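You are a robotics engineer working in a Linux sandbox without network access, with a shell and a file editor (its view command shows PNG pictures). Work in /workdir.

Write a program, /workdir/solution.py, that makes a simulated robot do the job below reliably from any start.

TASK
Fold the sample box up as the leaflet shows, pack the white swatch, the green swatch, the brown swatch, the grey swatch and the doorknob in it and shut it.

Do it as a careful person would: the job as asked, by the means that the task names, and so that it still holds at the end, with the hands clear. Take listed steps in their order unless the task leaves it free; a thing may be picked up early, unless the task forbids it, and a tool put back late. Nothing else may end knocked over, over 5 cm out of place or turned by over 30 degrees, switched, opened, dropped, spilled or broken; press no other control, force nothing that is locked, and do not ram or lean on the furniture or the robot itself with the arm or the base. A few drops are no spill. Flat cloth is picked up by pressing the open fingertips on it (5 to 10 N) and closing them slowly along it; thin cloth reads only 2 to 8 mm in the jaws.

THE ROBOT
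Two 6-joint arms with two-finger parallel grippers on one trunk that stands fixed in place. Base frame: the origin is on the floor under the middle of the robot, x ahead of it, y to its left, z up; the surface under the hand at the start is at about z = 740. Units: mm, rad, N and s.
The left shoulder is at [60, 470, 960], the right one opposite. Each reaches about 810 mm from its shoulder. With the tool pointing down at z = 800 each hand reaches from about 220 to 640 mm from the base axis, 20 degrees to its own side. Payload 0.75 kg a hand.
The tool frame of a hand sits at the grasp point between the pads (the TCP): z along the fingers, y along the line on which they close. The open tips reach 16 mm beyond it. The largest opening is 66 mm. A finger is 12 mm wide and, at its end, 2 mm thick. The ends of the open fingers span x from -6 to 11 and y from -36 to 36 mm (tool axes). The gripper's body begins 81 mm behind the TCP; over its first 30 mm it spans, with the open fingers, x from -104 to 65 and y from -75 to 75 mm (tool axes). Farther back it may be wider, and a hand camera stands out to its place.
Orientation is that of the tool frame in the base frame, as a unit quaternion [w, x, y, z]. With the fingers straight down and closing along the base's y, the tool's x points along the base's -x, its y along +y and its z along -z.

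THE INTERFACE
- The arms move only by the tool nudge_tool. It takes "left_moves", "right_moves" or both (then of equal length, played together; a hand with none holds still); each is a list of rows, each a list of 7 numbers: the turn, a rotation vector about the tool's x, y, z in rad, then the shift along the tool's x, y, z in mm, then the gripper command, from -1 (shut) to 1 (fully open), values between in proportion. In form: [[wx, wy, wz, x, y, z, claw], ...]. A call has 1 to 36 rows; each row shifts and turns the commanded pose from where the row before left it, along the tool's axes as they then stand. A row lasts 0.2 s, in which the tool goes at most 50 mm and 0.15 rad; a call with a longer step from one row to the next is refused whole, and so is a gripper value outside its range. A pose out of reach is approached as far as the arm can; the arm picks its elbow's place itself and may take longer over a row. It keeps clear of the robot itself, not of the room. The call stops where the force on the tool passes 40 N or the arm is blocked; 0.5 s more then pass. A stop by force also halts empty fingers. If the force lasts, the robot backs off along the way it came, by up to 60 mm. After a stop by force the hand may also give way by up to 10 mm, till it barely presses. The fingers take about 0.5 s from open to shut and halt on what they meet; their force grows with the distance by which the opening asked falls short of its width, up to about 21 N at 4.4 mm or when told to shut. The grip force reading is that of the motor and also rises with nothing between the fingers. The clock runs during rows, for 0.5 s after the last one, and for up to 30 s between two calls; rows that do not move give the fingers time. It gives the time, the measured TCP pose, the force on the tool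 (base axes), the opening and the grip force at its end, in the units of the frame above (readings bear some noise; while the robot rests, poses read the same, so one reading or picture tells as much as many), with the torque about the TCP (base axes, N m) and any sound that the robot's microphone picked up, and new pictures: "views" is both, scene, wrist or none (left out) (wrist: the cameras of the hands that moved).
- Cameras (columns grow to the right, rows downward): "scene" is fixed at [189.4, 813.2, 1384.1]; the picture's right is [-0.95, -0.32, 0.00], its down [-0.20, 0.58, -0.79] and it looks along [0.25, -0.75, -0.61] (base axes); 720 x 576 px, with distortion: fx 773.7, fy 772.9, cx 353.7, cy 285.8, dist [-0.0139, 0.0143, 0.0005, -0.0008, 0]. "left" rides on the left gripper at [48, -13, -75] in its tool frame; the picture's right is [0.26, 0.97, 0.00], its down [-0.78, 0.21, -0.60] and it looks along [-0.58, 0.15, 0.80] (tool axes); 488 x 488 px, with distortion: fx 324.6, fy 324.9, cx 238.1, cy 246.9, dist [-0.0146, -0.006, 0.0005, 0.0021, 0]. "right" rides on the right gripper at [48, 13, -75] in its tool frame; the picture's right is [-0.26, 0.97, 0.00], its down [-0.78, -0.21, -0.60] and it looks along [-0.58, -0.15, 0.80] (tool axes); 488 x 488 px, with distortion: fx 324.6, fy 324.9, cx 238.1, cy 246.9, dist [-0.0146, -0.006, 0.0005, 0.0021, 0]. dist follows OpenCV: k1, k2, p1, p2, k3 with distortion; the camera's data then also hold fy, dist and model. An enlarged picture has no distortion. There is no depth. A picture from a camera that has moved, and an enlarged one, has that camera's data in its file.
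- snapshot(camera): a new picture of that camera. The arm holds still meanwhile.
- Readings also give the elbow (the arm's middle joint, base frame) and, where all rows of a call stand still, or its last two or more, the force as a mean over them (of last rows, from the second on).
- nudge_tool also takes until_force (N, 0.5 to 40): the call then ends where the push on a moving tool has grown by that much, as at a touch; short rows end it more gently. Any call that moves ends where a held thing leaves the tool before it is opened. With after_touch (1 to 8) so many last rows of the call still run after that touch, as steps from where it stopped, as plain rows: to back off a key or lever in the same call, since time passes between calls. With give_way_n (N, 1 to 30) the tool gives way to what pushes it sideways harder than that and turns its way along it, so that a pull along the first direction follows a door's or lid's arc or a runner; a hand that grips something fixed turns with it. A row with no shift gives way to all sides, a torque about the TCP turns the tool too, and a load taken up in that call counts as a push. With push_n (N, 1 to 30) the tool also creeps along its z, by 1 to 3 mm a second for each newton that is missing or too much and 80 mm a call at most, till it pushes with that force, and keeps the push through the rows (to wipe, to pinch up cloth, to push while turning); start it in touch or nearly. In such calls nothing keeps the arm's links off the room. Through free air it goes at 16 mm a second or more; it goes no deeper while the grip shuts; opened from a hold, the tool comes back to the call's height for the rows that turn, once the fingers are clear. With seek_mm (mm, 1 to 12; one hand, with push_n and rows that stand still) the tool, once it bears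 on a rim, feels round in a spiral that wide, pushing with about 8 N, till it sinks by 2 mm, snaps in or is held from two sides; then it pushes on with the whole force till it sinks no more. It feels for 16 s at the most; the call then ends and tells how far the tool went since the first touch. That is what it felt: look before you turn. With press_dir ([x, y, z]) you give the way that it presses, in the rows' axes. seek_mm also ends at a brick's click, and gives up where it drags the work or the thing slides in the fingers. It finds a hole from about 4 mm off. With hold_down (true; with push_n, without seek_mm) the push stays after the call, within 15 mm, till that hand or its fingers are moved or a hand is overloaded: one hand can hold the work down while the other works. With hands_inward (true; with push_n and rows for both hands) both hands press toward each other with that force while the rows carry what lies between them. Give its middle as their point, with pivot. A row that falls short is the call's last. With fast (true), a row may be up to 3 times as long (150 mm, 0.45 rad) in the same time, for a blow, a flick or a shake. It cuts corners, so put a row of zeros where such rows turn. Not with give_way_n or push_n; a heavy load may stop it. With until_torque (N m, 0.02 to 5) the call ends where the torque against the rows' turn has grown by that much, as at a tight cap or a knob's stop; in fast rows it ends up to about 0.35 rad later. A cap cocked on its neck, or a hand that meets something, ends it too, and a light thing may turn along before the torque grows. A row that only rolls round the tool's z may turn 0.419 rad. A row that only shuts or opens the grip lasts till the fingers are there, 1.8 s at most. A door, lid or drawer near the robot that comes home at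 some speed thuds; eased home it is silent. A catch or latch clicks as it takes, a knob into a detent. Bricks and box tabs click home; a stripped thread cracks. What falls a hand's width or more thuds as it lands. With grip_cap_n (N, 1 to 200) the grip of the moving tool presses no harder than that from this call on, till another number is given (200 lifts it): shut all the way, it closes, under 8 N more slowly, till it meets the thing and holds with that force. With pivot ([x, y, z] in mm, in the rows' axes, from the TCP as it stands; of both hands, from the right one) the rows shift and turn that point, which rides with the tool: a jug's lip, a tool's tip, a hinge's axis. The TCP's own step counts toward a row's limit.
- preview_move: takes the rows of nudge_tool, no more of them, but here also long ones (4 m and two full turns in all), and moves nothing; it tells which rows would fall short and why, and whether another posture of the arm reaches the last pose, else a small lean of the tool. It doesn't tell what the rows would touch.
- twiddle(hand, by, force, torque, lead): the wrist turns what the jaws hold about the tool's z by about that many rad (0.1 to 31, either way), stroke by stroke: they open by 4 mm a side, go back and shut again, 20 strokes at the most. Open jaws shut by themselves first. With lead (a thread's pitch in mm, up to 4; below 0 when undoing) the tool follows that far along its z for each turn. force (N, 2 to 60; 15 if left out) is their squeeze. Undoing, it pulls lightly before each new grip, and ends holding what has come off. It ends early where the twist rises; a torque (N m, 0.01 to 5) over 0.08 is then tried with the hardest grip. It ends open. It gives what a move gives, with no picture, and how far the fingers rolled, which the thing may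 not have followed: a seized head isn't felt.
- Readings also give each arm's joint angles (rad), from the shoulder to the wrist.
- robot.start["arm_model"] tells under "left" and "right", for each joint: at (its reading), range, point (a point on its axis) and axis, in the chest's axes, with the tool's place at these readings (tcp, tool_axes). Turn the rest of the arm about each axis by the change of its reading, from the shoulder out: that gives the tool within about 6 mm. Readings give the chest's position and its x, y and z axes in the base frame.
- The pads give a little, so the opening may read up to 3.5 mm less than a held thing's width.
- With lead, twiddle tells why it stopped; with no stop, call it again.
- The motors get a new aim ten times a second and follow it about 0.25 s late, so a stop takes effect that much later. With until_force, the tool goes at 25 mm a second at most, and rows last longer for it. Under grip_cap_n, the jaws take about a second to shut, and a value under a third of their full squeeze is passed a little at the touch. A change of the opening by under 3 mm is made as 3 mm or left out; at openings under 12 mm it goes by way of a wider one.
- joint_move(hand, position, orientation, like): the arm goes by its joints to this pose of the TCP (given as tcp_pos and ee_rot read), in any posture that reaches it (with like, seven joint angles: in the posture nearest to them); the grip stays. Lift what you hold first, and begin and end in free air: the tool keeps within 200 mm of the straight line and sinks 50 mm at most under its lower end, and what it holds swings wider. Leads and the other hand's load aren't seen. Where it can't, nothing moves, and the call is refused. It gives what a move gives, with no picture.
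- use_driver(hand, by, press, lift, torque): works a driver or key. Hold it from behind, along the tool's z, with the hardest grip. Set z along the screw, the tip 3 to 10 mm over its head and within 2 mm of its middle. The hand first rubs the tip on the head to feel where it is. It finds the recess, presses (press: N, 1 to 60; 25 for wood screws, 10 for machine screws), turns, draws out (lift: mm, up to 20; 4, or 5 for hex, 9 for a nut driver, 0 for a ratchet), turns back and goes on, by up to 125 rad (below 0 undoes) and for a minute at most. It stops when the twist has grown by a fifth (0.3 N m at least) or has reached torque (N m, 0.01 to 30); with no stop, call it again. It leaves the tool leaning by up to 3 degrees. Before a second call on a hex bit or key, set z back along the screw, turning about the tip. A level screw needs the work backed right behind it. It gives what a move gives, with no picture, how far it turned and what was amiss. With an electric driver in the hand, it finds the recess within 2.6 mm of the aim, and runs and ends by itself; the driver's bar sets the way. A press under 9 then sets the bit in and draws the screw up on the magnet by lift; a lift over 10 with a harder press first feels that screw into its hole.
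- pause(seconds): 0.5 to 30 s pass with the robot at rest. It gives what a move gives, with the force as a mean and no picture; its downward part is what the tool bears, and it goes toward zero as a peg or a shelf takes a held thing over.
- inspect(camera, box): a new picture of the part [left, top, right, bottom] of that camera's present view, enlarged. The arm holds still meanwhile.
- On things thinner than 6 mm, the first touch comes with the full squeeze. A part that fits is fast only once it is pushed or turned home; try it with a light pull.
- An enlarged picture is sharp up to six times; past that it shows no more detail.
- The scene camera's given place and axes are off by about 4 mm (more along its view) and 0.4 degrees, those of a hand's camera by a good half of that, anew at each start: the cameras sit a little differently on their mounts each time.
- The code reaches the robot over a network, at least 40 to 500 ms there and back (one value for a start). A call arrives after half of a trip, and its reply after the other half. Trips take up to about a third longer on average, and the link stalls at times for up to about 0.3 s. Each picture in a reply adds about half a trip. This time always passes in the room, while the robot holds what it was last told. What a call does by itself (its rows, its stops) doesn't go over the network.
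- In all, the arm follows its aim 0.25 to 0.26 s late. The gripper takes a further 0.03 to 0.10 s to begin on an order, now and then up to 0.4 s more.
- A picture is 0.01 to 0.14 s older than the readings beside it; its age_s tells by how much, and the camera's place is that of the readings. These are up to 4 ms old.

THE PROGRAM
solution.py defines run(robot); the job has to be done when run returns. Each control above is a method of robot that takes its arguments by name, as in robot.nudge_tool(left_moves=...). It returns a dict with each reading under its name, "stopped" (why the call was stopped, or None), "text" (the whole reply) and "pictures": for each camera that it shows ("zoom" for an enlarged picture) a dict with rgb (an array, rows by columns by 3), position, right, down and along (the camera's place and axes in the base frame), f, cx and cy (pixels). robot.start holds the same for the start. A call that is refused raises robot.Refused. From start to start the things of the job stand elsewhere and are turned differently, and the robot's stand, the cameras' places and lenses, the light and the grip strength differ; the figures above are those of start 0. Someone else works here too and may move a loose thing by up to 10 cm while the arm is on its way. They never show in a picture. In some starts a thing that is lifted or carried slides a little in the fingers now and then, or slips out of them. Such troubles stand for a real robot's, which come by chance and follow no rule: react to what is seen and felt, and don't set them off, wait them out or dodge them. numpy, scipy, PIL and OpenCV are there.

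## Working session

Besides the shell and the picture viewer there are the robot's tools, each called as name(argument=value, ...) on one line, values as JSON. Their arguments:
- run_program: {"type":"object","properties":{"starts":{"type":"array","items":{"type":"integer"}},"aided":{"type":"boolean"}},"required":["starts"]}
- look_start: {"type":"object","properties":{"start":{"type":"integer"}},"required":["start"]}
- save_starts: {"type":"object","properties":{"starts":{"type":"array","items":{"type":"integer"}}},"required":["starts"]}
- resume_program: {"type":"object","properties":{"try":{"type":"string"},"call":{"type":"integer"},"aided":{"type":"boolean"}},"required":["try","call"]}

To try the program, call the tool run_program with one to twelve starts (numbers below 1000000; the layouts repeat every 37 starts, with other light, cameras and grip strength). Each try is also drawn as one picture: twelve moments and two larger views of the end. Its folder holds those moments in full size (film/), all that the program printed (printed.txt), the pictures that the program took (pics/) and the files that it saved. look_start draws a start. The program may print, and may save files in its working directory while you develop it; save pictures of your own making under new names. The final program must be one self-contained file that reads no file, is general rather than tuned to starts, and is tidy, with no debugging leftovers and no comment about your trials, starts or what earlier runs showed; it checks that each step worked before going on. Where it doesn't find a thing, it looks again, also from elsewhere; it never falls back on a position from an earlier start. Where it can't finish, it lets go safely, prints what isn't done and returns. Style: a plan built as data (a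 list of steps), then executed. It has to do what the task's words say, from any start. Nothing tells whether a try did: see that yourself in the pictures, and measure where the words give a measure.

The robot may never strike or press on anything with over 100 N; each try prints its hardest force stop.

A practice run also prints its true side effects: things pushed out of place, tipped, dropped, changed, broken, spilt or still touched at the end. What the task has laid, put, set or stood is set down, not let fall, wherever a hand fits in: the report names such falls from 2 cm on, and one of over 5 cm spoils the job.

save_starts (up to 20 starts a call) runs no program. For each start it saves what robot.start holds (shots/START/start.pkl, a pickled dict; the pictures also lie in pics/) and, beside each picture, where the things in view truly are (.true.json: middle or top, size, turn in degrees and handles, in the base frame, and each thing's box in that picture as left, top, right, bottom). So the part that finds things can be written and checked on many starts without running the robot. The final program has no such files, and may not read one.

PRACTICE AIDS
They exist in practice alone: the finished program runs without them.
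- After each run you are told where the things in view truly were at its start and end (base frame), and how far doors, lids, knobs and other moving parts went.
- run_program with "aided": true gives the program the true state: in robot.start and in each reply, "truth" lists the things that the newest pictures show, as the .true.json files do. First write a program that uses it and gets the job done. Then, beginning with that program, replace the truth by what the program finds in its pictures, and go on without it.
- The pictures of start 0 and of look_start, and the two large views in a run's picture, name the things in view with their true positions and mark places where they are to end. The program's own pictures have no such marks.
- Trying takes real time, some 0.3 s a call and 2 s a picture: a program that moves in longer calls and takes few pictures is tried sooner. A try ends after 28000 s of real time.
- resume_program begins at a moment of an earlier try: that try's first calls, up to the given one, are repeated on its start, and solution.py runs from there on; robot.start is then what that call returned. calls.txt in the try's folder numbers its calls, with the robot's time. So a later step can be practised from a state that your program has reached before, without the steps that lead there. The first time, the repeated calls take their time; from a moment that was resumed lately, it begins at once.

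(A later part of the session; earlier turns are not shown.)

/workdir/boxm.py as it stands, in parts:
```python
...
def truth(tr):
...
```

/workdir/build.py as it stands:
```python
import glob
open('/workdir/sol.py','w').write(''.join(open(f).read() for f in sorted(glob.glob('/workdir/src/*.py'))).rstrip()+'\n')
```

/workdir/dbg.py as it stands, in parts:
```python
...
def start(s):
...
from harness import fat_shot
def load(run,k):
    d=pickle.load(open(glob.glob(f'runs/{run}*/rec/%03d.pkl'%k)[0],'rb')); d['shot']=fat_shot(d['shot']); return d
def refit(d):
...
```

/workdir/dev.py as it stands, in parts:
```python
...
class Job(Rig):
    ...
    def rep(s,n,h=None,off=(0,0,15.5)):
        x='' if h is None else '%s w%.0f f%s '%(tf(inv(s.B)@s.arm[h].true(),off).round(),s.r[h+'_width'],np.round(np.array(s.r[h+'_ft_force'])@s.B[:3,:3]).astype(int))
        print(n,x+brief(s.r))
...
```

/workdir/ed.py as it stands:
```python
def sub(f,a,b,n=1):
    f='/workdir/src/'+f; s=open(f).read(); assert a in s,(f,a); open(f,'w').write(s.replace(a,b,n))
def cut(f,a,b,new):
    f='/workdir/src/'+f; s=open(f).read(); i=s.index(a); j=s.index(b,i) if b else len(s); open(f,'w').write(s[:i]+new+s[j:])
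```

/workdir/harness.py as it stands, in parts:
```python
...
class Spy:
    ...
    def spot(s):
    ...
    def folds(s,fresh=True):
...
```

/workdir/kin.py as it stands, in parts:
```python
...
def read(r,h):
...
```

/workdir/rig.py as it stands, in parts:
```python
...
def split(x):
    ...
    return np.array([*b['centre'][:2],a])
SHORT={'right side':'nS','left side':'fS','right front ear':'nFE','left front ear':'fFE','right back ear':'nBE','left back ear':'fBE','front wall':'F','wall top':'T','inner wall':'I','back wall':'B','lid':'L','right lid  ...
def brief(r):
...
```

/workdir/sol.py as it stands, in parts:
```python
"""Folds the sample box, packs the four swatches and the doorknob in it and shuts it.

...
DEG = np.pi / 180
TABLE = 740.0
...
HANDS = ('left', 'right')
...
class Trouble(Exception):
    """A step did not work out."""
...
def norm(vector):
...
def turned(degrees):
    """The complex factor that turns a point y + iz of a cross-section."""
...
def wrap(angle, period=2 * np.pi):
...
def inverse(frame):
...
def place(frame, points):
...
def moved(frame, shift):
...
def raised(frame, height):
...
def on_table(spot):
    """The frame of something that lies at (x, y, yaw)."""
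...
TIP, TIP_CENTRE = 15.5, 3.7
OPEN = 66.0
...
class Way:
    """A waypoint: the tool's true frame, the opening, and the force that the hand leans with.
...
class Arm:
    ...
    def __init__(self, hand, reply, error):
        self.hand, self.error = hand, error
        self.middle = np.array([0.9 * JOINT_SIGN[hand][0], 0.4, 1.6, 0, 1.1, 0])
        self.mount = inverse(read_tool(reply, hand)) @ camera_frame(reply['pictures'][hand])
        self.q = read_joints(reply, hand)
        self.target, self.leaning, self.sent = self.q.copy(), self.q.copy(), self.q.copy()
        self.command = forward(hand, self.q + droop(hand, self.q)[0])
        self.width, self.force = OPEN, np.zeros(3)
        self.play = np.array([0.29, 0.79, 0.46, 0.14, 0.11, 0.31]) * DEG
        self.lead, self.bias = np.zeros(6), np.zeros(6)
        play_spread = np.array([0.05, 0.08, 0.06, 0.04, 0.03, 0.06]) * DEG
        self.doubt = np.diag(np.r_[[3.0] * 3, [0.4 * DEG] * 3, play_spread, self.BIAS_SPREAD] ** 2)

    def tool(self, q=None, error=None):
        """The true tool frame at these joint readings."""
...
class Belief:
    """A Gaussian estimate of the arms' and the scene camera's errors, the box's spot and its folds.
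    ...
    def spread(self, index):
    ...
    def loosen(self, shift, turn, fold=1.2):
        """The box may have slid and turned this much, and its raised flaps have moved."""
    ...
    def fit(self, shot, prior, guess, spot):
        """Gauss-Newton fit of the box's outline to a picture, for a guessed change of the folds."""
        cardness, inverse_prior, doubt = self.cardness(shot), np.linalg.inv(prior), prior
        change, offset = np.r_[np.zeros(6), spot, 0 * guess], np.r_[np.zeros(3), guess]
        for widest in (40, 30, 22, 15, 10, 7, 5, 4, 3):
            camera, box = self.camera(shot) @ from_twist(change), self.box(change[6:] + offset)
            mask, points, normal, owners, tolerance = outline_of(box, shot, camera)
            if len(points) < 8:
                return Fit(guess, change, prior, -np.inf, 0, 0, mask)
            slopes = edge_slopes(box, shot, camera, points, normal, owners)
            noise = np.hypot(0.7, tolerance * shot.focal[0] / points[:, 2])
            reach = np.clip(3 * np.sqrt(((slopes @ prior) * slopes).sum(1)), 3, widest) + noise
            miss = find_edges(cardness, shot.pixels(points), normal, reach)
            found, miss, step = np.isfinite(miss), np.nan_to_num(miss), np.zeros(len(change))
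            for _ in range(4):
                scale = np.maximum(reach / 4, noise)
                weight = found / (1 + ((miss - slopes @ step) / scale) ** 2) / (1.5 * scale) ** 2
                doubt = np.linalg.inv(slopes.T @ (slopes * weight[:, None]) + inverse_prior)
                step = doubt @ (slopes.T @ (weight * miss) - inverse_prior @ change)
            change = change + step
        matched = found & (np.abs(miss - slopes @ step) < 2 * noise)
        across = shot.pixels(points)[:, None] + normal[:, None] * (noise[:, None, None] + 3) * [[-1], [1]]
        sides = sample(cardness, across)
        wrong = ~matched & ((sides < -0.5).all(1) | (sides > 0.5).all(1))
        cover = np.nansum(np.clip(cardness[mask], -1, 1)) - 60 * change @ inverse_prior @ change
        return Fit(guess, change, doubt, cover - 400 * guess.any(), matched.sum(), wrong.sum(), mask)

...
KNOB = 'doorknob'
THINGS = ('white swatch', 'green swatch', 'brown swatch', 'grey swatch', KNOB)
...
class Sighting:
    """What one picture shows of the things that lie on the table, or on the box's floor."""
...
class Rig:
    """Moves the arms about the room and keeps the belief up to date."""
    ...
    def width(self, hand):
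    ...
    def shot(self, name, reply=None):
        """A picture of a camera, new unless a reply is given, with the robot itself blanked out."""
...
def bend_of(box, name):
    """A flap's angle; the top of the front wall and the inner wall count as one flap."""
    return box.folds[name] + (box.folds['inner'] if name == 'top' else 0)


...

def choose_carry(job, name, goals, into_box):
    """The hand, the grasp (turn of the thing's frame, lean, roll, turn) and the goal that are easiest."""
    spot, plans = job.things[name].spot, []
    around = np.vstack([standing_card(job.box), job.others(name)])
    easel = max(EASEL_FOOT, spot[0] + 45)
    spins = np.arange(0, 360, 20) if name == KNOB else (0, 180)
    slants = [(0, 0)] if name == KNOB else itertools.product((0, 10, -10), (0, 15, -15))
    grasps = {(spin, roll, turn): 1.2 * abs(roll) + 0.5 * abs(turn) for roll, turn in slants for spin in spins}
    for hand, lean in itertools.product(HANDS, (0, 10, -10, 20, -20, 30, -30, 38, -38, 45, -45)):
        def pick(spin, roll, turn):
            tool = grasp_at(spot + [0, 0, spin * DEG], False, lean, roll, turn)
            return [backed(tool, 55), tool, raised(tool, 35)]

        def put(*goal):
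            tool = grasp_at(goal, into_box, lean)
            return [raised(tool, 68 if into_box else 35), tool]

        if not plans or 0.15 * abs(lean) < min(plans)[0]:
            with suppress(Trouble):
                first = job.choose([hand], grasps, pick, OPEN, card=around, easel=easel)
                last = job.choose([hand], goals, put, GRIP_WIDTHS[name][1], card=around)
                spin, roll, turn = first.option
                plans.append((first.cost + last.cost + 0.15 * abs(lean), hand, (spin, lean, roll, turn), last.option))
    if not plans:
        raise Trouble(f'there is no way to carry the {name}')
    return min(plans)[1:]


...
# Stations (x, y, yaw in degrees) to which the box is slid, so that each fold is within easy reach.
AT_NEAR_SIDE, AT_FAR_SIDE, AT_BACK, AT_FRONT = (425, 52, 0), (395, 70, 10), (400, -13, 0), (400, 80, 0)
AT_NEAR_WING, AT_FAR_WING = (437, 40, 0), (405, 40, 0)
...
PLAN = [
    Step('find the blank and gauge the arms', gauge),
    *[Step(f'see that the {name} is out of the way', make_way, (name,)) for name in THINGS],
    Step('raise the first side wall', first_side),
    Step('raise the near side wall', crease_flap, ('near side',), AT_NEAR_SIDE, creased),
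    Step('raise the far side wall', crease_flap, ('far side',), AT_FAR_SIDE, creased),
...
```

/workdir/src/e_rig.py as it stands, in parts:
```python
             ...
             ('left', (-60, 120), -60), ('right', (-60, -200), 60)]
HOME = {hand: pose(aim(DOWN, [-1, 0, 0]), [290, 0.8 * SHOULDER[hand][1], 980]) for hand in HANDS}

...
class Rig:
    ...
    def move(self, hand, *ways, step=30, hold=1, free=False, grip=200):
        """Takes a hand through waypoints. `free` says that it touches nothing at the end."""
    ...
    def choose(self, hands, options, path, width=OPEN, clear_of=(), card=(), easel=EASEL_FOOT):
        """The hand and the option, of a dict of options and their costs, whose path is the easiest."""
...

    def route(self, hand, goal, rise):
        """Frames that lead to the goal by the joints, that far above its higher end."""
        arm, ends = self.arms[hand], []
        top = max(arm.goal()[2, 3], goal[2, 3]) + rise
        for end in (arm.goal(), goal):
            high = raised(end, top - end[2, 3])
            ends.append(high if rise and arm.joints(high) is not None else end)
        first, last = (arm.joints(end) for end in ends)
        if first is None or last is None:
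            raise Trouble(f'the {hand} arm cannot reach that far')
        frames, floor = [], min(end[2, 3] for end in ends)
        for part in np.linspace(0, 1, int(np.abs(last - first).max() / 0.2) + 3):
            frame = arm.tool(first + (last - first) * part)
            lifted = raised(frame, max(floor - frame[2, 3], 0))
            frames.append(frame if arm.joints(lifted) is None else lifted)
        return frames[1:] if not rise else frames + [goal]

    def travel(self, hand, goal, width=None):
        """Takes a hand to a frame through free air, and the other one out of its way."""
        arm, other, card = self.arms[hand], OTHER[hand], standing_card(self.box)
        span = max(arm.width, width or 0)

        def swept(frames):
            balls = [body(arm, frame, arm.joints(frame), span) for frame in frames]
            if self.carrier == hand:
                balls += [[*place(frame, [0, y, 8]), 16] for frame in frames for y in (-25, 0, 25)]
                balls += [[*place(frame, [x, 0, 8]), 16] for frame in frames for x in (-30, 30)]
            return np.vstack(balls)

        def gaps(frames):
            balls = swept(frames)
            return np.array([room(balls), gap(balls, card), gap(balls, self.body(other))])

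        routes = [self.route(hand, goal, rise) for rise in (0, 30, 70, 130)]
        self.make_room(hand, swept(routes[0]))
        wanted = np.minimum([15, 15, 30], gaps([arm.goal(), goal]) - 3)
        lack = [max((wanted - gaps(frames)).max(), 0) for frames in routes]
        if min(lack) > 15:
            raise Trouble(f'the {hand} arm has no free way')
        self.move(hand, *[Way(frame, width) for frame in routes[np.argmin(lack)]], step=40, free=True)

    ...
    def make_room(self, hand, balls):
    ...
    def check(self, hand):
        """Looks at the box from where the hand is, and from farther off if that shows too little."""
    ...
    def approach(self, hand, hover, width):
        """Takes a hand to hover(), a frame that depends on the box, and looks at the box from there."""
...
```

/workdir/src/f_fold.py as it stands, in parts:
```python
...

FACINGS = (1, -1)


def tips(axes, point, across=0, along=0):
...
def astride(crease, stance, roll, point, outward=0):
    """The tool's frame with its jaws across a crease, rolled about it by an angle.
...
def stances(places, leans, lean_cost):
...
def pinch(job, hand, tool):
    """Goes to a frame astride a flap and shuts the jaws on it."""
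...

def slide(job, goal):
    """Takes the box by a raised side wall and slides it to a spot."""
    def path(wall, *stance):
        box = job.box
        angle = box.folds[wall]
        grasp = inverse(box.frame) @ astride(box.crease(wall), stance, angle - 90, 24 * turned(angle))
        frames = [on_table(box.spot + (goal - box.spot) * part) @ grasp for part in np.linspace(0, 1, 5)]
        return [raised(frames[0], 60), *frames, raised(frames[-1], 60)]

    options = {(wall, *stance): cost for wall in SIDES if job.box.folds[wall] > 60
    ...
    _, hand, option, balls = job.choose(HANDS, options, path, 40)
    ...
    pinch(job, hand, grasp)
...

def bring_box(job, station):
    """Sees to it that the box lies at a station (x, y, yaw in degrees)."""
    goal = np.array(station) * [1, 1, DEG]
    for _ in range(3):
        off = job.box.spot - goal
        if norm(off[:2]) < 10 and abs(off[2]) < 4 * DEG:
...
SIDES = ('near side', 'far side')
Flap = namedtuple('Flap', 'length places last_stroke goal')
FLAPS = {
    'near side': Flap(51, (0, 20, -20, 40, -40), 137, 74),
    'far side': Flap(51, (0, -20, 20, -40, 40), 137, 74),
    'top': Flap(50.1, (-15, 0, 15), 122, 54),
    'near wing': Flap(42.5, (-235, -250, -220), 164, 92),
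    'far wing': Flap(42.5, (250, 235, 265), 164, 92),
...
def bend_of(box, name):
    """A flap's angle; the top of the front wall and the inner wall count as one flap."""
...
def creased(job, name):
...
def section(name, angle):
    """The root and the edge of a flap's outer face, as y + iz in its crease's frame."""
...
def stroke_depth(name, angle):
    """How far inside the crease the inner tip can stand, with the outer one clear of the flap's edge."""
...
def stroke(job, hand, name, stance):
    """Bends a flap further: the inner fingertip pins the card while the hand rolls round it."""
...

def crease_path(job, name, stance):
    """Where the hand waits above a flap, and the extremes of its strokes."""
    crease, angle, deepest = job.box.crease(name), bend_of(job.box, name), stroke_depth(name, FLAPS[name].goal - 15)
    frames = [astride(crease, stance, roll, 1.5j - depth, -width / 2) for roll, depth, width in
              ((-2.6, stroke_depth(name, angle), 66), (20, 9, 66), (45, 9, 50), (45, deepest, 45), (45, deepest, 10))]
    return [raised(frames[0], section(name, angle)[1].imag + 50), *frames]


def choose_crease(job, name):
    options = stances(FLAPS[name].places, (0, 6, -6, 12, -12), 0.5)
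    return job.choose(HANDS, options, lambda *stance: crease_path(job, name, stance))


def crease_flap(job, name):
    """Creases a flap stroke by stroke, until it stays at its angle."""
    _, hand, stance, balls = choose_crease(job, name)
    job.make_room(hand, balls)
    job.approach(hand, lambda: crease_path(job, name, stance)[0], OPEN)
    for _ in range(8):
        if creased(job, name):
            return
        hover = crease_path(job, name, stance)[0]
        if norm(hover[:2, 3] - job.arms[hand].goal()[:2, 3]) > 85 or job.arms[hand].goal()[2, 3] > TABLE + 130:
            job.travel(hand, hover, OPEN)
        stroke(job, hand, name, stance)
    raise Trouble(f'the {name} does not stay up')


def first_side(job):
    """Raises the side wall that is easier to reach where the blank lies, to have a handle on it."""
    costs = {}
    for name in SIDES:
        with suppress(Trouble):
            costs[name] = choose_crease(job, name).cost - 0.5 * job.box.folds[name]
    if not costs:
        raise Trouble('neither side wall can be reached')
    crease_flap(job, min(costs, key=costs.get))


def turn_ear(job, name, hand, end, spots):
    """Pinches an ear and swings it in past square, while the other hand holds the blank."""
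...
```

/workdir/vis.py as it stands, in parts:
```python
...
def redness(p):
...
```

```bash
cd /workdir && cat > e1.py <<'E'
from ed import *
sub('e_rig.py','''    def route(self, hand, goal, rise):
        """Frames that lead to the goal by the joints, that far above its higher end."""
        arm, ends = self.arms[hand], []
        top = max(arm.goal()[2, 3], goal[2, 3]) + rise
        for end in (arm.goal(), goal):
            high = raised(end, top - end[2, 3])
''','''    def route(self, hand, goal, rise, farthest):
        """Frames that lead to the goal by the joints, that far above its higher end and drawn in to an x."""
        arm, ends = self.arms[hand], []
        top = max(arm.goal()[2, 3], goal[2, 3]) + rise
        for end in (arm.goal(), goal):
            high = moved(end, [min(farthest - end[0, 3], 0), 0, top - end[2, 3]])
''')
sub('e_rig.py','''        routes = [self.route(hand, goal, rise) for rise in (0, 30, 70, 130)]
''','''        routes = [self.route(hand, goal, *detour) for detour in DETOURS]
''')
sub('e_rig.py','''HOME = {''','''DETOURS = [(0, np.inf), (30, np.inf), (70, np.inf), (30, 480), (70, 480), (130, np.inf), (130, 480)]
HOME = {''')
cut('f_fold.py','def slide(job, goal):','def bring_box','''def slide(job, station):
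    """Takes the box by a raised side wall and slides it to a spot, or first to where both hands reach it."""
    goals = [station] + [WAYSIDE] * int(norm(job.box.spot[:2] - WAYSIDE[:2]) > 15)

    def path(rank, wall, *stance):
        box = job.box
        angle = box.folds[wall]
        grasp = inverse(box.frame) @ astride(box.crease(wall), stance, angle - 90, 24 * turned(angle))
        frames = [on_table(box.spot + (goals[rank] - box.spot) * part) @ grasp for part in np.linspace(0, 1, 5)]
        return [raised(frames[0], 60), *frames, raised(frames[-1], 60)]

    grips = stances((0, 20, -20, 40, -40, 60, -60), range(-30, 31, 10), 0.15)
    options = {(rank, wall, *stance): 30 * rank + cost for rank in range(len(goals))
               for wall in SIDES if job.box.folds[wall] > 55 for stance, cost in grips.items()}
    _, hand, option, balls = job.choose(HANDS, options, path, 40)
    job.make_room(hand, balls)
    job.approach(hand, lambda: path(*option)[0], 43)
    _, grasp, *frames, above = path(*option)
    pinch(job, hand, grasp)
    job.belief.loosen(8, 3)
    job.move(hand, *[raised(frame, 1) for frame in frames], step=8)
    job.belief.mean[Belief.SPOT] = goals[option[0]]
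    job.move(hand, Way(width=33, rows=3), above)
    job.check(hand)


''')
sub('f_fold.py','''FACINGS = (1, -1)
''','''FACINGS = (1, -1)
WAYSIDE = np.array([390.0, 30, 0])
''')
sub('f_fold.py','''    for _ in range(3):
        off = job.box.spot - goal''','''    for _ in range(4):
        off = job.box.spot - goal''')
sub('f_fold.py',"""Flap(51, (0, 20, -20, 40, -40), 137, 74),
    'far side': Flap(51, (0, -20, 20, -40, 40), 137, 74),""","""Flap(51, (0, 20, -20, 40, -40, 60, -60, 72, -72), 137, 74),
    'far side': Flap(51, (0, -20, 20, -40, 40, -60, 60), 137, 74),""")
cut('f_fold.py','def crease_path(','def turn_ear','''def crease_path(job, name, goal, stance):
    """Where the hand waits above a flap, and the extremes of its strokes."""
    crease, angle, deepest = job.box.crease(name), bend_of(job.box, name), stroke_depth(name, goal - 15)
    frames = [astride(crease, stance, roll, 1.5j - depth, -width / 2) for roll, depth, width in
              ((-2.6, stroke_depth(name, angle), 66), (20, 9, 66), (45, 9, 50), (45, deepest, 45), (45, deepest, 10))]
    return [raised(frames[0], section(name, angle)[1].imag + 50), *frames]


def choose_crease(job, name, goal):
    options = stances(FLAPS[name].places, range(-30, 31, 6), 0.5)
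    return job.choose(HANDS, options, lambda *stance: crease_path(job, name, goal, stance))


def crease_flap(job, name, goal=None):
    """Creases a flap stroke by stroke, until it stays at its angle."""
    goal = goal or FLAPS[name].goal
    _, hand, stance, balls = choose_crease(job, name, goal)
    job.make_room(hand, balls)
    job.approach(hand, lambda: crease_path(job, name, goal, stance)[0], OPEN)
    for _ in range(8):
        if bend_of(job.box, name) >= goal:
            return
        hover = crease_path(job, name, goal, stance)[0]
        if norm(hover[:2, 3] - job.arms[hand].goal()[:2, 3]) > 85 or job.arms[hand].goal()[2, 3] > TABLE + 130:
            job.travel(hand, hover, OPEN)
        stroke(job, hand, name, stance)
    raise Trouble(f'the {name} does not stay up')


def first_side(job):
    """Raises the side wall that is easier to reach where the blank lies, to have a handle on it."""
    costs = {}
    for name, goal, cost in (('near side', FLAPS['near side'].goal, 0), ('near side', 58, 4),
                             ('far side', FLAPS['far side'].goal, 0)):
        with suppress(Trouble):
            costs[name, goal] = choose_crease(job, name, goal).cost + cost - 0.5 * job.box.folds[name]
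    if not costs:
        raise Trouble('neither side wall can be reached')
    crease_flap(job, *min(costs, key=costs.get))


''')
E
python3 e1.py && python3 build.py && cat > dryall.sh <<'E'
export OMP_NUM_THREADS=1 OPENBLAS_NUM_THREADS=1
python3 dry2.py ${1:-q} ${2:-99} $(seq 0 18) > /tmp/dryA.txt 2>&1 &
python3 dry2.py ${1:-q} ${2:-99} $(seq 19 36) > /tmp/dryB.txt 2>&1; wait; cat /tmp/dryA.txt /tmp/dryB.txt
E
bash dryall.sh v > /tmp/dry.txt; grep -E "FAIL|first side" /tmp/dry.txt | cut -c1-200 | sed 's/raise the first side wall//'; grep -E "'(room|thing|arm)': -" /tmp/dry.txt | cut -c1-150 | head -40
```

```text
0  93s cpu0.4 {} l(72, 0, -1) c10; l(72, 0, -1) c8; r(60, 18, 1) c14; l(72, 0, -1) c10
1  99s cpu0.5 {} r(-72, -12, 1) c37; r(-72, -12, 1) c35; l(-60, 0, -1) c5; l(-60, 0, -1) c5
2  94s cpu0.2 {'room': 20} l(20, 0, -1) c5; l(20, 0, -1) c4; l(-60, 0, -1) c6; l(20, 0, -1) c5
3  96s cpu0.4 {'room': 18} r(-60, 0, 1) c11; r(-60, 0, 1) c10; r(60, 18, 1) c16; r(-60, 0, 1) c11
4  94s cpu0.4 {} r(-72, -24, -1) c21; r(-72, -24, -1) c21; r(-72, -24, -1) c21
5  98s cpu0.5 {} l(-20, 0, -1) c0; l(-20, 0, -1) c0
6  96s cpu0.3 {} l(72, 6, -1) c13; l(72, 0, -1) c10; l(72, 6, -1) c13
7  94s cpu0.5 {} l(-40, 0, -1) c1; l(-40, 0, -1) c1
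8  94s cpu0.5 {} l(0, 0, -1) c0; l(0, 0, -1) c0
9  93s cpu0.2 {} l(72, 0, -1) c5; l(72, 0, -1) c4; l(-60, -6, -1) c16; l(72, 0, -1) c5
10  67s cpu0.3 {} l(60, 6, -1) c13; l(60, 0, -1) c8; r(60, 18, 1) c14; l(60, 0, -1) c8
11  98s cpu0.4 {} l(-60, 0, 1) c32; r(-72, -30, 1) c28; l(0, 0, -1) c0; l(0, 0, -1) c0
12  97s cpu0.4 {} r(-72, -24, 1) c21; r(-72, -24, 1) c20; r(-72, -24, 1) c21
13  96s cpu0.2 {} l(72, 0, -1) c5; l(72, 0, -1) c4; l(-60, -12, -1) c19; l(72, 0, -1) c5
14  94s cpu0.3 {} l(72, 12, -1) c16; l(72, 6, -1) c13; r(60, 12, 1) c11; r(60, 12, 1) c11
15  94s cpu0.2 {} l(0, 0, 1) c7; l(0, 0, 1) c6; l(-40, 0, -1) c1; l(-40, 0, -1) c1
16  96s cpu0.2 {} r(-72, 0, 1) c4; r(-72, 0, 1) c3; r(60, 12, 1) c11; r(-72, 0, 1) c4
17  99s cpu0.4 {} r(-72, -18, 1) c18; r(-72, -12, 1) c16; r(-72, -18, 1) c18
18  94s cpu0.2 {} l(-20, 0, 1) c5; l(-40, 0, 1) c4; l(0, 0, -1) c0; l(0, 0, -1) c0
19  94s cpu0.5 {} l(60, 0, -1) c26; l(60, 0, -1) c25; l(-60, -6, -1) c10; l(-60, -6, -1) c10
20  94s cpu0.4 {} r(-72, -18, -1) c17; r(-72, -12, -1) c16; r(60, 30, 1) c31; r(-72, -18, -1) c17
21  95s cpu0.3 {} l(72, 0, -1) c10; l(60, 0, -1) c8; r(60, 30, 1) c25; l(72, 0, -1) c10
22  96s cpu0.3 {} l(72, 0, -1) c6; l(72, 0, -1) c5; l(72, 0, -1) c6
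23  93s cpu0.4 {} l(72, 18, -1) c18; l(72, 12, -1) c16; l(72, 18, -1) c18
24  94s cpu0.2 {'room': 17} l(72, 0, -1) c5; l(60, 0, -1) c4; l(-60, 0, -1) c6; l(72, 0, -1) c5
25  96s cpu0.3 {} l(72, 0, -1) c5; l(72, 0, -1) c4; l(-60, -12, -1) c33; l(72, 0, -1) c5
26  95s cpu0.4 {} r(-72, -24, 1) c22; r(-72, -18, 1) c19; r(-72, -24, 1) c22
27  93s cpu0.3 {} r(0, -12, -1) c11; r(0, -12, -1) c11; r(60, 0, 1) c5; r(60, 0, 1) c5
27 FAIL raise the near side wall there is no way to reach the place ['bring_box', 'slide', 'choose', 'choose'] []
28  93s cpu0.3 {} l(72, 0, -1) c8; l(72, 0, -1) c7; r(60, 24, 1) c19; l(72, 0, -1) c8
29  94s cpu0.1 {} l(20, 0, 1) c2; l(20, 0, 1) c1; l(-60, 0, -1) c2; l(-60, 0, -1) c2
30  100s cpu0.4 {} l(72, 12, 1) c14; l(72, 12, 1) c13; l(-60, -24, -1) c18; l(72, 12, 1) c14
31  94s cpu0.5 {} l(60, 0, -1) c22; l(40, 0, -1) c21; l(-60, 0, -1) c7; l(-60, 0, -1) c7
32  93s cpu0.3 {} l(72, 6, -1) c12; l(72, 0, -1) c9; r(60, 12, 1) c10; r(60, 12, 1) c10
32 FAIL raise the near side wall there is no way to reach the place ['bring_box', 'slide', 'choose', 'choose'] []
33  94s cpu0.5 {} r(-72, -24, 1) c22; r(-72, -24, 1) c21; l(-60, 0, -1) c7; l(-60, 0, -1) c7
34  95s cpu0.4 {} l(72, 18, -1) c19; l(72, 18, -1) c17; l(72, 18, -1) c19
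35  97s cpu0.2 {} l(-20, 0, 1) c9; l(-20, 0, 1) c8; l(-40, 0, -1) c1; l(-40, 0, -1) c1
36  96s cpu0.4 {} r(-72, -6, 1) c13; r(-72, 0, 1) c10; r(-72, -6, 1) c13
3 raise the back wall and the  58s cpu0.2 {'thing': -3} l(0, 'near side', 0, 0, 1) c0; l(1,) c0; r(1, 45) c6
6 pack the doorknob 27s cpu0.2 {'room': -26, 'thing': 7} r (20, -30, 0, 0) -> [400. -58. 330.]
22 pack the grey swatch 29s cpu0.2 {'room': -1} r (180, -20, 0, 0) -> [452. -54.  90.]
```

```bash
cd /workdir && cat > e1.py <<'E'
from ed import *
sub('f_fold.py','WAYSIDE = np.array([390.0, 30, 0])','WAYSIDE = np.array([372.0, 5, 0])')
sub('f_fold.py','(0, 20, -20, 40, -40, 60, -60), range(-30, 31, 10), 0.15)','(0, 20, -20, 40, -40, 60, -60, 72, -72), range(-30, 31, 10), 0.15)')
cut('f_fold.py','def crease_path(','def turn_ear','''def crease_path(job, name, stance):
    """Where the hand waits above a flap, and the extremes of its strokes."""
    crease, angle, deepest = job.box.crease(name), bend_of(job.box, name), stroke_depth(name, FLAPS[name].goal - 15)
    frames = [astride(crease, stance, roll, 1.5j - depth, -width / 2) for roll, depth, width in
              ((-2.6, stroke_depth(name, angle), 66), (20, 9, 66), (45, 9, 50), (45, deepest, 45), (45, deepest, 10))]
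    return [raised(frames[0], section(name, angle)[1].imag + 50), *frames]


def choose_crease(job, name):
    options = stances(FLAPS[name].places, range(-30, 31, 6), 0.5)
    return job.choose(HANDS, options, lambda *stance: crease_path(job, name, stance))


def crease_flap(job, name):
    """Creases a flap stroke by stroke, until it stays at its angle."""
    _, hand, stance, balls = choose_crease(job, name)
    job.make_room(hand, balls)
    job.approach(hand, lambda: crease_path(job, name, stance)[0], OPEN)
    for _ in range(8):
        if creased(job, name):
            return
        hover = crease_path(job, name, stance)[0]
        if norm(hover[:2, 3] - job.arms[hand].goal()[:2, 3]) > 85 or job.arms[hand].goal()[2, 3] > TABLE + 130:
            job.travel(hand, hover, OPEN)
        stroke(job, hand, name, stance)
    raise Trouble(f'the {name} does not stay up')


def first_side(job):
    """Raises the side wall that is easier to reach where the blank lies, to have a handle on it."""
    costs = {}
    for name in SIDES:
        with suppress(Trouble):
            costs[name] = choose_crease(job, name).cost - 0.5 * job.box.folds[name]
    if not costs:
        raise Trouble('neither side wall can be reached')
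    crease_flap(job, min(costs, key=costs.get))


''')
E
python3 e1.py && python3 build.py; bash dryall.sh v > /tmp/dry.txt; grep -E "FAIL" /tmp/dry.txt | cut -c1-200; grep "near side wall" /tmp/dry.txt | cut -c1-200 | sed 's/raise the near side wall//'; grep -E "'(room|thing|arm)': -" /tmp/dry.txt | cut -c1-150 | head -40; grep "^32 " /tmp/dry.txt | cut -c1-250
```

```text
1  111s cpu0.2 {} l(0, 'far side', -72, -30, -1) c9; l(72, 0, -1) c7
5  112s cpu0.2 {} l(0, 'far side', -72, -30, -1) c9; l(72, 0, -1) c7
7  111s cpu0.2 {} l(0, 'far side', -72, -30, -1) c9; l(72, 0, -1) c7
8  112s cpu0.2 {} l(0, 'far side', -72, -30, -1) c8; l(72, 0, -1) c6
11  112s cpu0.2 {} l(0, 'far side', -72, -30, -1) c9; l(72, 0, -1) c7
14  125s cpu0.4 {} r(1, 'far side', 60, 30, -1) c36; l(0, 'far side', -72, -30, -1) c9; l(72, 0, -1) c7
15  111s cpu0.2 {} l(0, 'far side', -72, -30, -1) c9; l(72, 0, -1) c7
18  113s cpu0.2 {} l(0, 'far side', -72, -30, -1) c8; l(72, 0, -1) c6
19  110s cpu0.2 {} l(0, 'far side', -72, -30, -1) c9; l(72, 0, -1) c7
27  127s cpu0.3 {} r(1, 'far side', 72, 20, -1) c36; l(0, 'far side', -72, -30, -1) c9; l(72, 0, -1) c7
29  111s cpu0.2 {} l(0, 'far side', -72, -30, -1) c9; l(72, 0, -1) c7
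31  111s cpu0.2 {} l(0, 'far side', -72, -30, -1) c9; l(72, 0, -1) c7
32  131s cpu0.4 {} r(1, 'far side', 72, 20, -1) c35; l(0, 'far side', -72, -30, -1) c8; l(72, 0, -1) c7
33  111s cpu0.2 {} l(0, 'far side', -72, -30, -1) c10; l(72, 0, -1) c8
35  111s cpu0.3 {} l(0, 'far side', -72, -30, -1) c9; l(72, 0, -1) c7
3 raise the back wall and the  58s cpu0.2 {'thing': -3} l(0, 'near side', 0, 0, 1) c0; l(1,) c0; r(1, 45) c6
6 pack the doorknob 27s cpu0.2 {'room': -26, 'thing': 7} r (20, -30, 0, 0) -> [400. -58. 330.]
22 pack the grey swatch 29s cpu0.2 {'room': -1} r (180, -20, 0, 0) -> [452. -54.  90.]
32 see that the white swatch is 25s cpu0.4 {} l (0, 0, 0, 0) -> [405. 415.   0.]
32 see that the green swatch is 24s cpu0.4 {} l (180, 20, 0, 15) -> [540. 385. 135.]
32 see that the doorknob is out 29s cpu0.3 {} r (40, 0, 0, 0) -> [ 480. -430.    0.]
32 raise the first side wall 93s cpu0.2 {} l(72, 6, -1) c12; r(60, 12, 1) c10; r(60, 12, 1) c10
32 raise the near side wall 131s cpu0.4 {} r(1, 'far side', 72, 20, -1) c35; l(0, 'far side', -72, -30, -1) c8; l(72, 0, -1) c7
32 turn in the far front ear 51s cpu0.1 {} l(0, 'near side', 0, 0, 1) c0; l(1, 0) c0; r(0, 10, -40, 0) c1
32 turn in the near front ear 34s cpu0.1 {'room': 19} l(1, 0) c1; r(0, 10, -40, 0) c1
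32 turn in the far back ear 53s cpu0.1 {} l(0, 'near side', 0, 0, 1) c0; r(1, 0) c5; l(0, 10, -40, 0) c1
32 turn in the near back ear 36s cpu0.1 {} r(-1, 0) c0; l(0, 10, -20, 0) c1
32 crease the top of the front  110s cpu0.2 {} l(0, 'near side', 0, 0, 1) c0; l(-15, 0, 1) c0
32 raise the front wall and loc 110s cpu0.4 {} l(-1,) c0; l(-1,) c0; r(25, 35, 30, -1) c31; r(6, -35, -20, 1) c3; r(3, 40, 40, 150) c9
32 fold in the far wing 110s cpu0.2 {} l(0, 'near side', 0, 0, 1) c0; r(250, 0, 1) c0
32 fold in the near wing 107s cpu0.1 {} l(0, 'near side', 0, 0, 1) c0; r(-250, 0, 1) c0
32 fold in the tuck flap 72s cpu0.1 {} r(15, 0, 1) c0
32 raise the back wall and the  51s cpu0.1 {} l(0, 'near side', 0, 0, 1) c0; l(1,) c0; r(1, 45) c5
32 pack the white swatch 31s cpu0.4 {} l (0, 10, 0, 0) -> [446.  17. 180.]
32 pack the green swatch 34s cpu0.3 {} l (0, 0, 0, 0) -> [354.  17.   0.]
32 pack the brown swatch 32s cpu0.3 {} l (0, -20, 0, 0) -> [348. -54. 270.]
32 pack the grey swatch 34s cpu0.2 {} r (0, -10, 0, 0) -> [452. -54.  90.]
32 pack the doorknob 27s cpu0.1 {'thing': 17} r (0, 0, 0, 0) -> [400. -58.   0.]
32 shut the lid 82s cpu0.2 {'arm': 6} l(1,) c0; r(-1,) c2; l(-1,) c17
32 total 1276 s, cpu 5
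```

```bash
cd /workdir && df -h . | tail -1; du -sh runs; ls runs | tail -3; ls runs/062* | head; python3 - <<'E'
from ed import *
sub('z_plan.py','(425, 52, 0)','(420, 80, 0)')
E
cat > harness.py <<'E'
"""dev hooks round sol.py: logging against truth, recording, resume"""
import sol,pickle,copy,time,os,glob,sys,traceback
from sol import *
np.set_printoptions(precision=1,suppress=True,linewidth=200)
TRUE={'right side':'near side','left side':'far side','right front ear':'near front ear','left front ear':'far front ear','right back ear':'near back ear','left back ear':'far back ear','front wall':'front','wall top':'top','inner wall':'inner','back wall':'back','lid':'lid','right lid wing':'near wing','left lid wing':'far wing','lid flap':'tuck'}
SH={'near side':'nS','far side':'fS','near front ear':'nFE','far front ear':'fFE','near back ear':'nBE','far back ear':'fBE','front':'F','top':'T','inner':'I','back':'B','lid':'L','near wing':'nW','far wing':'fW','tuck':'LF'}
class Spy:
    def __init__(s,robot): s.robot,s.start,s.Refused,s.truth,s.fresh,s.calls,s.clock=robot,robot.start,robot.Refused,{},{},0,robot.start['clock']; s.note(robot.start)
    def note(s,r):
        s.fresh={t['name']:t for t in r.get('truth',[])}; s.truth.update(s.fresh); s.last=r; s.clock=r.get('clock',s.clock)
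        if r.get('stopped'): log('   ! stop:',r['stopped'][:110])
        for l in r['text'].split('\n'):
            if l.startswith('heard'): log('   !',l[:90])
    def __getattr__(s,n):
        def call(**k):
            try: r=getattr(s.robot,n)(**k)
            except s.Refused as e: log('   ! refused',e); raise
            s.calls+=1; s.note(r); return r
        return call
    def spot(s):
        b=s.truth.get('sample box'); return None if b is None else np.array([*b['centre'][:2],(b['yaw']%360-180)*DEG])
    def folds(s,fresh=True):
        T=s.fresh if fresh else s.truth; return {n:T['sample box '+k]['now'] for k,n in TRUE.items() if 'sample box '+k in T}
    def brief(s,fresh=True):
        b=s.spot(); return '' if b is None else 'box(%.0f,%.0f,%.0f,t%s) '%(b[0],b[1],b[2]/DEG,s.truth['sample box']['tilt'])+' '.join('%s=%.0f'%(SH[n],a) for n,a in s.folds(fresh).items() if abs(a)>1.5)
    def thing(s,n):
        t=s.truth.get(n); return '' if t is None else '%s(%.0f,%.0f,%.0f y%s t%s)%s'%(n[:5],*t['centre'],t.get('yaw'),t.get('tilt'),'' if n in s.fresh else '?')
LOG=[]; SPY=[None]; REC=[]
def log(*a):
    LOG.append(' '.join(str(x) for x in a))
    with open('log.txt','a') as f: f.write(LOG[-1]+'\n')
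def lean_shot(sh):
    c=copy.copy(sh); c.rgb=cv2.imencode('.png',np.clip(sh.rgb+.5,0,255).astype('u1'))[1]; c.redness=cv2.imencode('.png',np.isnan(sh.redness).astype('u1'))[1]; return c
def fat_shot(c):
    sh=copy.copy(c); rgb,m=(c.rgb,c.redness) if c.rgb.ndim==3 else (cv2.imdecode(c.rgb,1),cv2.imdecode(c.redness,0)>0)
    sh.rgb=rgb.astype('f4'); soft=cv2.GaussianBlur(sh.rgb,(0,0),.8); sh.redness=(soft[...,0]-soft[...,1])/(soft.sum(-1)+20); sh.redness[m]=np.nan; return sh
def relink(B):
    for h,a in B.arms.items(): a.error=B.mean[B.SLOT[h]]
    return B
def record(kind,belief,shot,extra=None):
    os.makedirs('rec',exist_ok=True); spy=SPY[0]
    pickle.dump(dict(kind=kind,belief=belief,shot=lean_shot(shot),truth=dict(spy.truth),fresh=list(spy.fresh),extra=extra,call=spy.calls),open('rec/%03d.pkl'%len(REC),'wb')); REC.append(kind); return len(REC)-1
def where(depth=2):
    f=sys._getframe(depth); out=[]
    while f and len(out)<2:
        if f.f_code.co_filename.endswith('sol.py'): out.append('%s:%d'%(f.f_code.co_name,f.f_lineno))
        f=f.f_back
    return '<'.join(out)
see0,fit0,move0,wait0,choose0,things0,confirm0,init0,carry_out0,cc0=Belief.see,Belief.fit,Rig.move,Rig.wait,Rig.choose,Sighting.things,Sighting.confirm,Sighting.__init__,sol.carry_out,sol.choose_carry; FITS=[]
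def fit(s,*a): FITS.append(fit0(s,*a)); return FITS[-1]
def see(s,shot,guesses=(),search=None):
    spy=SPY[0]
    if spy is None: return see0(s,shot,guesses,search)
    k=record('see',s,shot,(guesses,search)); FITS.clear(); ok=see0(s,shot,guesses,search); f=max(FITS,key=lambda f:f.cover); b=s.box(); t=spy.spot()
    bad=' '.join('%s %.0f/%.0f~%.0f'%(SH[n],b.folds[n],a,s.spread(s.FOLD[n])) for n,a in spy.folds().items() if abs(a-b.folds[n])>2.5)
    if t is None: bad='belief(%s) '%(b.spot*[1,1,1/DEG]).round()+' '.join('%s=%.0f'%(SH[n],a) for n,a in b.folds.items() if abs(a)>2)
    log('    see#%d %s %s n%d w%d%s'%(k,shot.name[0],{True:'ok',False:'NO',None:'none'}[ok],f.matched,f.wrong,' GUESS' if f.guess.any() else ''),'' if t is None else (b.spot-t)*[1,1,1/DEG],bad); return ok
LASTB=['']
def status(s,hand):
    spy=SPY[0]; a=s.arms[hand]; F=inverse(s.box.frame); tip=place(F@a.tool(),[TIP_CENTRE,0,TIP]); err=tip-place(F@a.goal(),[TIP_CENTRE,0,TIP]); b=spy.brief(); show=b!=LASTB[0]; LASTB[0]=b
    return '%s c%d tip%s e%s w%.1f f%s %s %s'%(hand[0],spy.calls,tip.round(),err.round(),s.width(hand),np.round(s.reply[hand+'_ft_force']),b if show else '',spy.thing(CUR[0]) if CUR[0] in THINGS else '')
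def move(s,hand,*ways,**k):
    if SPY[0] is None: return move0(s,hand,*ways,**k)
    try: move0(s,hand,*ways,**k)
    finally: log('  ',where(),status(s,hand))
def wait(s,t):
    wait0(s,t)
    if SPY[0]: b=SPY[0].brief(); log('   wait',t,'c%d'%SPY[0].calls,'w%.1f %.1f'%(s.width('left'),s.width('right')),b if b!=LASTB[0] else ''); LASTB[0]=b
def choose(s,*a,**k):
    c=choose0(s,*a,**k)
    if SPY[0] and 'choose_carry' not in where(): log('   choice',where(),c.hand[0],tuple(x if isinstance(x,str) else round(float(x)) for x in c.option),'c%.0f'%c.cost)
    return c
def choose_carry(job,name,goals,into):
    r=cc0(job,name,goals,into)
    if SPY[0]: log('   carry',name,r[0],tuple(int(x) for x in r[1]),(np.array(r[2])*[1,1,1/DEG]).round())
    return r
def init(s,belief,shot,in_box=False): init0(s,belief,shot,in_box); s.belief=belief
def told(t):
    tr=SPY[0].truth.get(t.name); d=t.spot[:2] if tr is None else t.spot[:2]-tr['centre'][:2]
    return '%s%s s%.2f d%s%s'%(t.name[:5],'(box)' if t.in_box else '',t.score,d.round(1),'' if tr is None or t.name==KNOB else ' y%.0f'%wrap(t.spot[2]/DEG-tr['yaw'],180))
def things(s,*a):
    r=things0(s,*a)
    if SPY[0]: log('    things#%d %s'%(record('things',s.belief,s.shot,(s.in_box,a)),s.shot.name[0]),'; '.join(map(told,r.values())))
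    return r
def confirm(s,name,spot):
    r=confirm0(s,name,spot)
    if SPY[0]: log('    confirm#%d %s'%(record('confirm',s.belief,s.shot,(s.in_box,name,spot)),s.shot.name[0]),told(r) if r else 'NOT '+name+' %s'%spot[:2].round()+SPY[0].thing(name))
    return r
CUR=['']; STOP=[99]; BASE=[0]; LIMIT=[99]; TROUBLES=[]
def carry_out(job,step):
    spy=SPY[0]; i=[x.title for x in PLAN].index(step.title); CUR[0]=step.arguments[0] if step.arguments else ''
    os.makedirs('state',exist_ok=True); r,rep=job.robot,job.reply; job.robot=None; job.reply={k:v for k,v in rep.items() if k!='pictures'}
    pickle.dump(dict(job=job,i=i,calls=spy.calls,truth=spy.truth),open('state/%02d_%.1f_%.1f.pkl'%(i,spy.clock,rep['left_tcp_pos'][0]),'wb')); job.robot,job.reply=r,rep
    if i>=STOP[0]: raise SystemExit
    log('== %d %s t%.0f c%d'%(i,step.title,spy.clock,spy.calls),spy.brief(False))
    return carry_out0(job,step)
def say(*a):
    e=sys.exc_info()[1]; msg=' '.join(map(str,a)); log('!!!',msg,'<'.join('%s:%d'%(f.name,f.lineno) for f in traceback.extract_tb(e.__traceback__)[::-1] if f.filename.endswith('sol.py')) if e else '', 'c%d'%SPY[0].calls); print(msg[:150])
    TROUBLES.append(msg)
    if len(TROUBLES)>LIMIT[0]: raise SystemExit
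Belief.see,Belief.fit,Rig.move,Rig.wait,Rig.choose,Sighting.things,Sighting.confirm,Sighting.__init__,sol.carry_out,sol.choose_carry,sol.print=see,fit,move,wait,choose,things,confirm,init,carry_out,choose_carry,say
def go(robot,stop=99,limit=99):
    """the whole plan, or from the step whose saved state matches robot.start"""
    spy=SPY[0]=Spy(robot); STOP[0]=stop; LIMIT[0]=limit; t0=time.time(); open('sol_used.py','w').write(open('/workdir/sol.py').read())
    try:
        if spy.clock<1: sol.run(spy)
        else:
            d=pickle.load(open(sorted(glob.glob('/workdir/runs/*/state/*_%.1f_%.1f.pkl'%(spy.clock,robot.start['left_tcp_pos'][0])))[0],'rb'))
            job=d['job']; relink(job.belief); job.robot=spy; spy.calls=d['calls']; spy.truth={**d['truth'],**spy.truth}
            J,P=sol.Job,sol.PLAN; sol.Job=lambda r:job; sol.PLAN=P[d['i']:]; sol.run(spy)
    except SystemExit: pass
    except Exception: log(traceback.format_exc()); print(traceback.format_exc()[-400:])
    log('== end t%.0f c%d real %.0f'%(spy.clock,spy.calls,time.time()-t0),spy.brief(False),*[spy.thing(n) for n in THINGS])
E
cat > dev.sh <<'E'
# usage: dev.sh stop limit
python3 build.py && cat > solution.py <<F
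import sys; sys.path.insert(0,'/workdir')
from harness import go
def run(robot): go(robot,${1:-99},${2:-99})
F
E
sed -i 's/^def load(run,k):/from harness import relink\ndef load(run,k):/; s/d\[.shot.\]=fat_shot(d\[.shot.\]); return d/d["shot"]=fat_shot(d["shot"]); relink(d["belief"]); return d/' dbg.py
bash dev.sh 9 3; python3 -c "import harness"; python3 dry2.py v 9 5 | cut -c1-200
```

```text
/dev/vda        252G  2.4G   79G   3% /
823M	runs
062_start18
062_start27
062_start6
runs/062_start18:
calls.txt
film
film.png
log.txt
pics
printed.txt
rec
solution.py

5 see that the green swatch is 25s cpu0.3 {} l (0, 0, 0, 0) -> [405. 415.   0.]
5 see that the brown swatch is 32s cpu0.3 {} l (0, 0, 0, 0) -> [555. 370. 135.]
5 see that the grey swatch is  23s cpu0.3 {} r (0, 0, 0, 0) -> [ 405. -430.    0.]
5 raise the first side wall 98s cpu0.3 {} l(-20, 0, -1) c0; l(-20, 0, -1) c0
5 raise the near side wall 108s cpu0.2 {} l(0, 'far side', -72, -20, 1) c6; l(72, 0, -1) c5
5 total 287 s, cpu 1
```

```bash
cd /workdir && bash dev.sh 99 2
```

```text
(no output)
```

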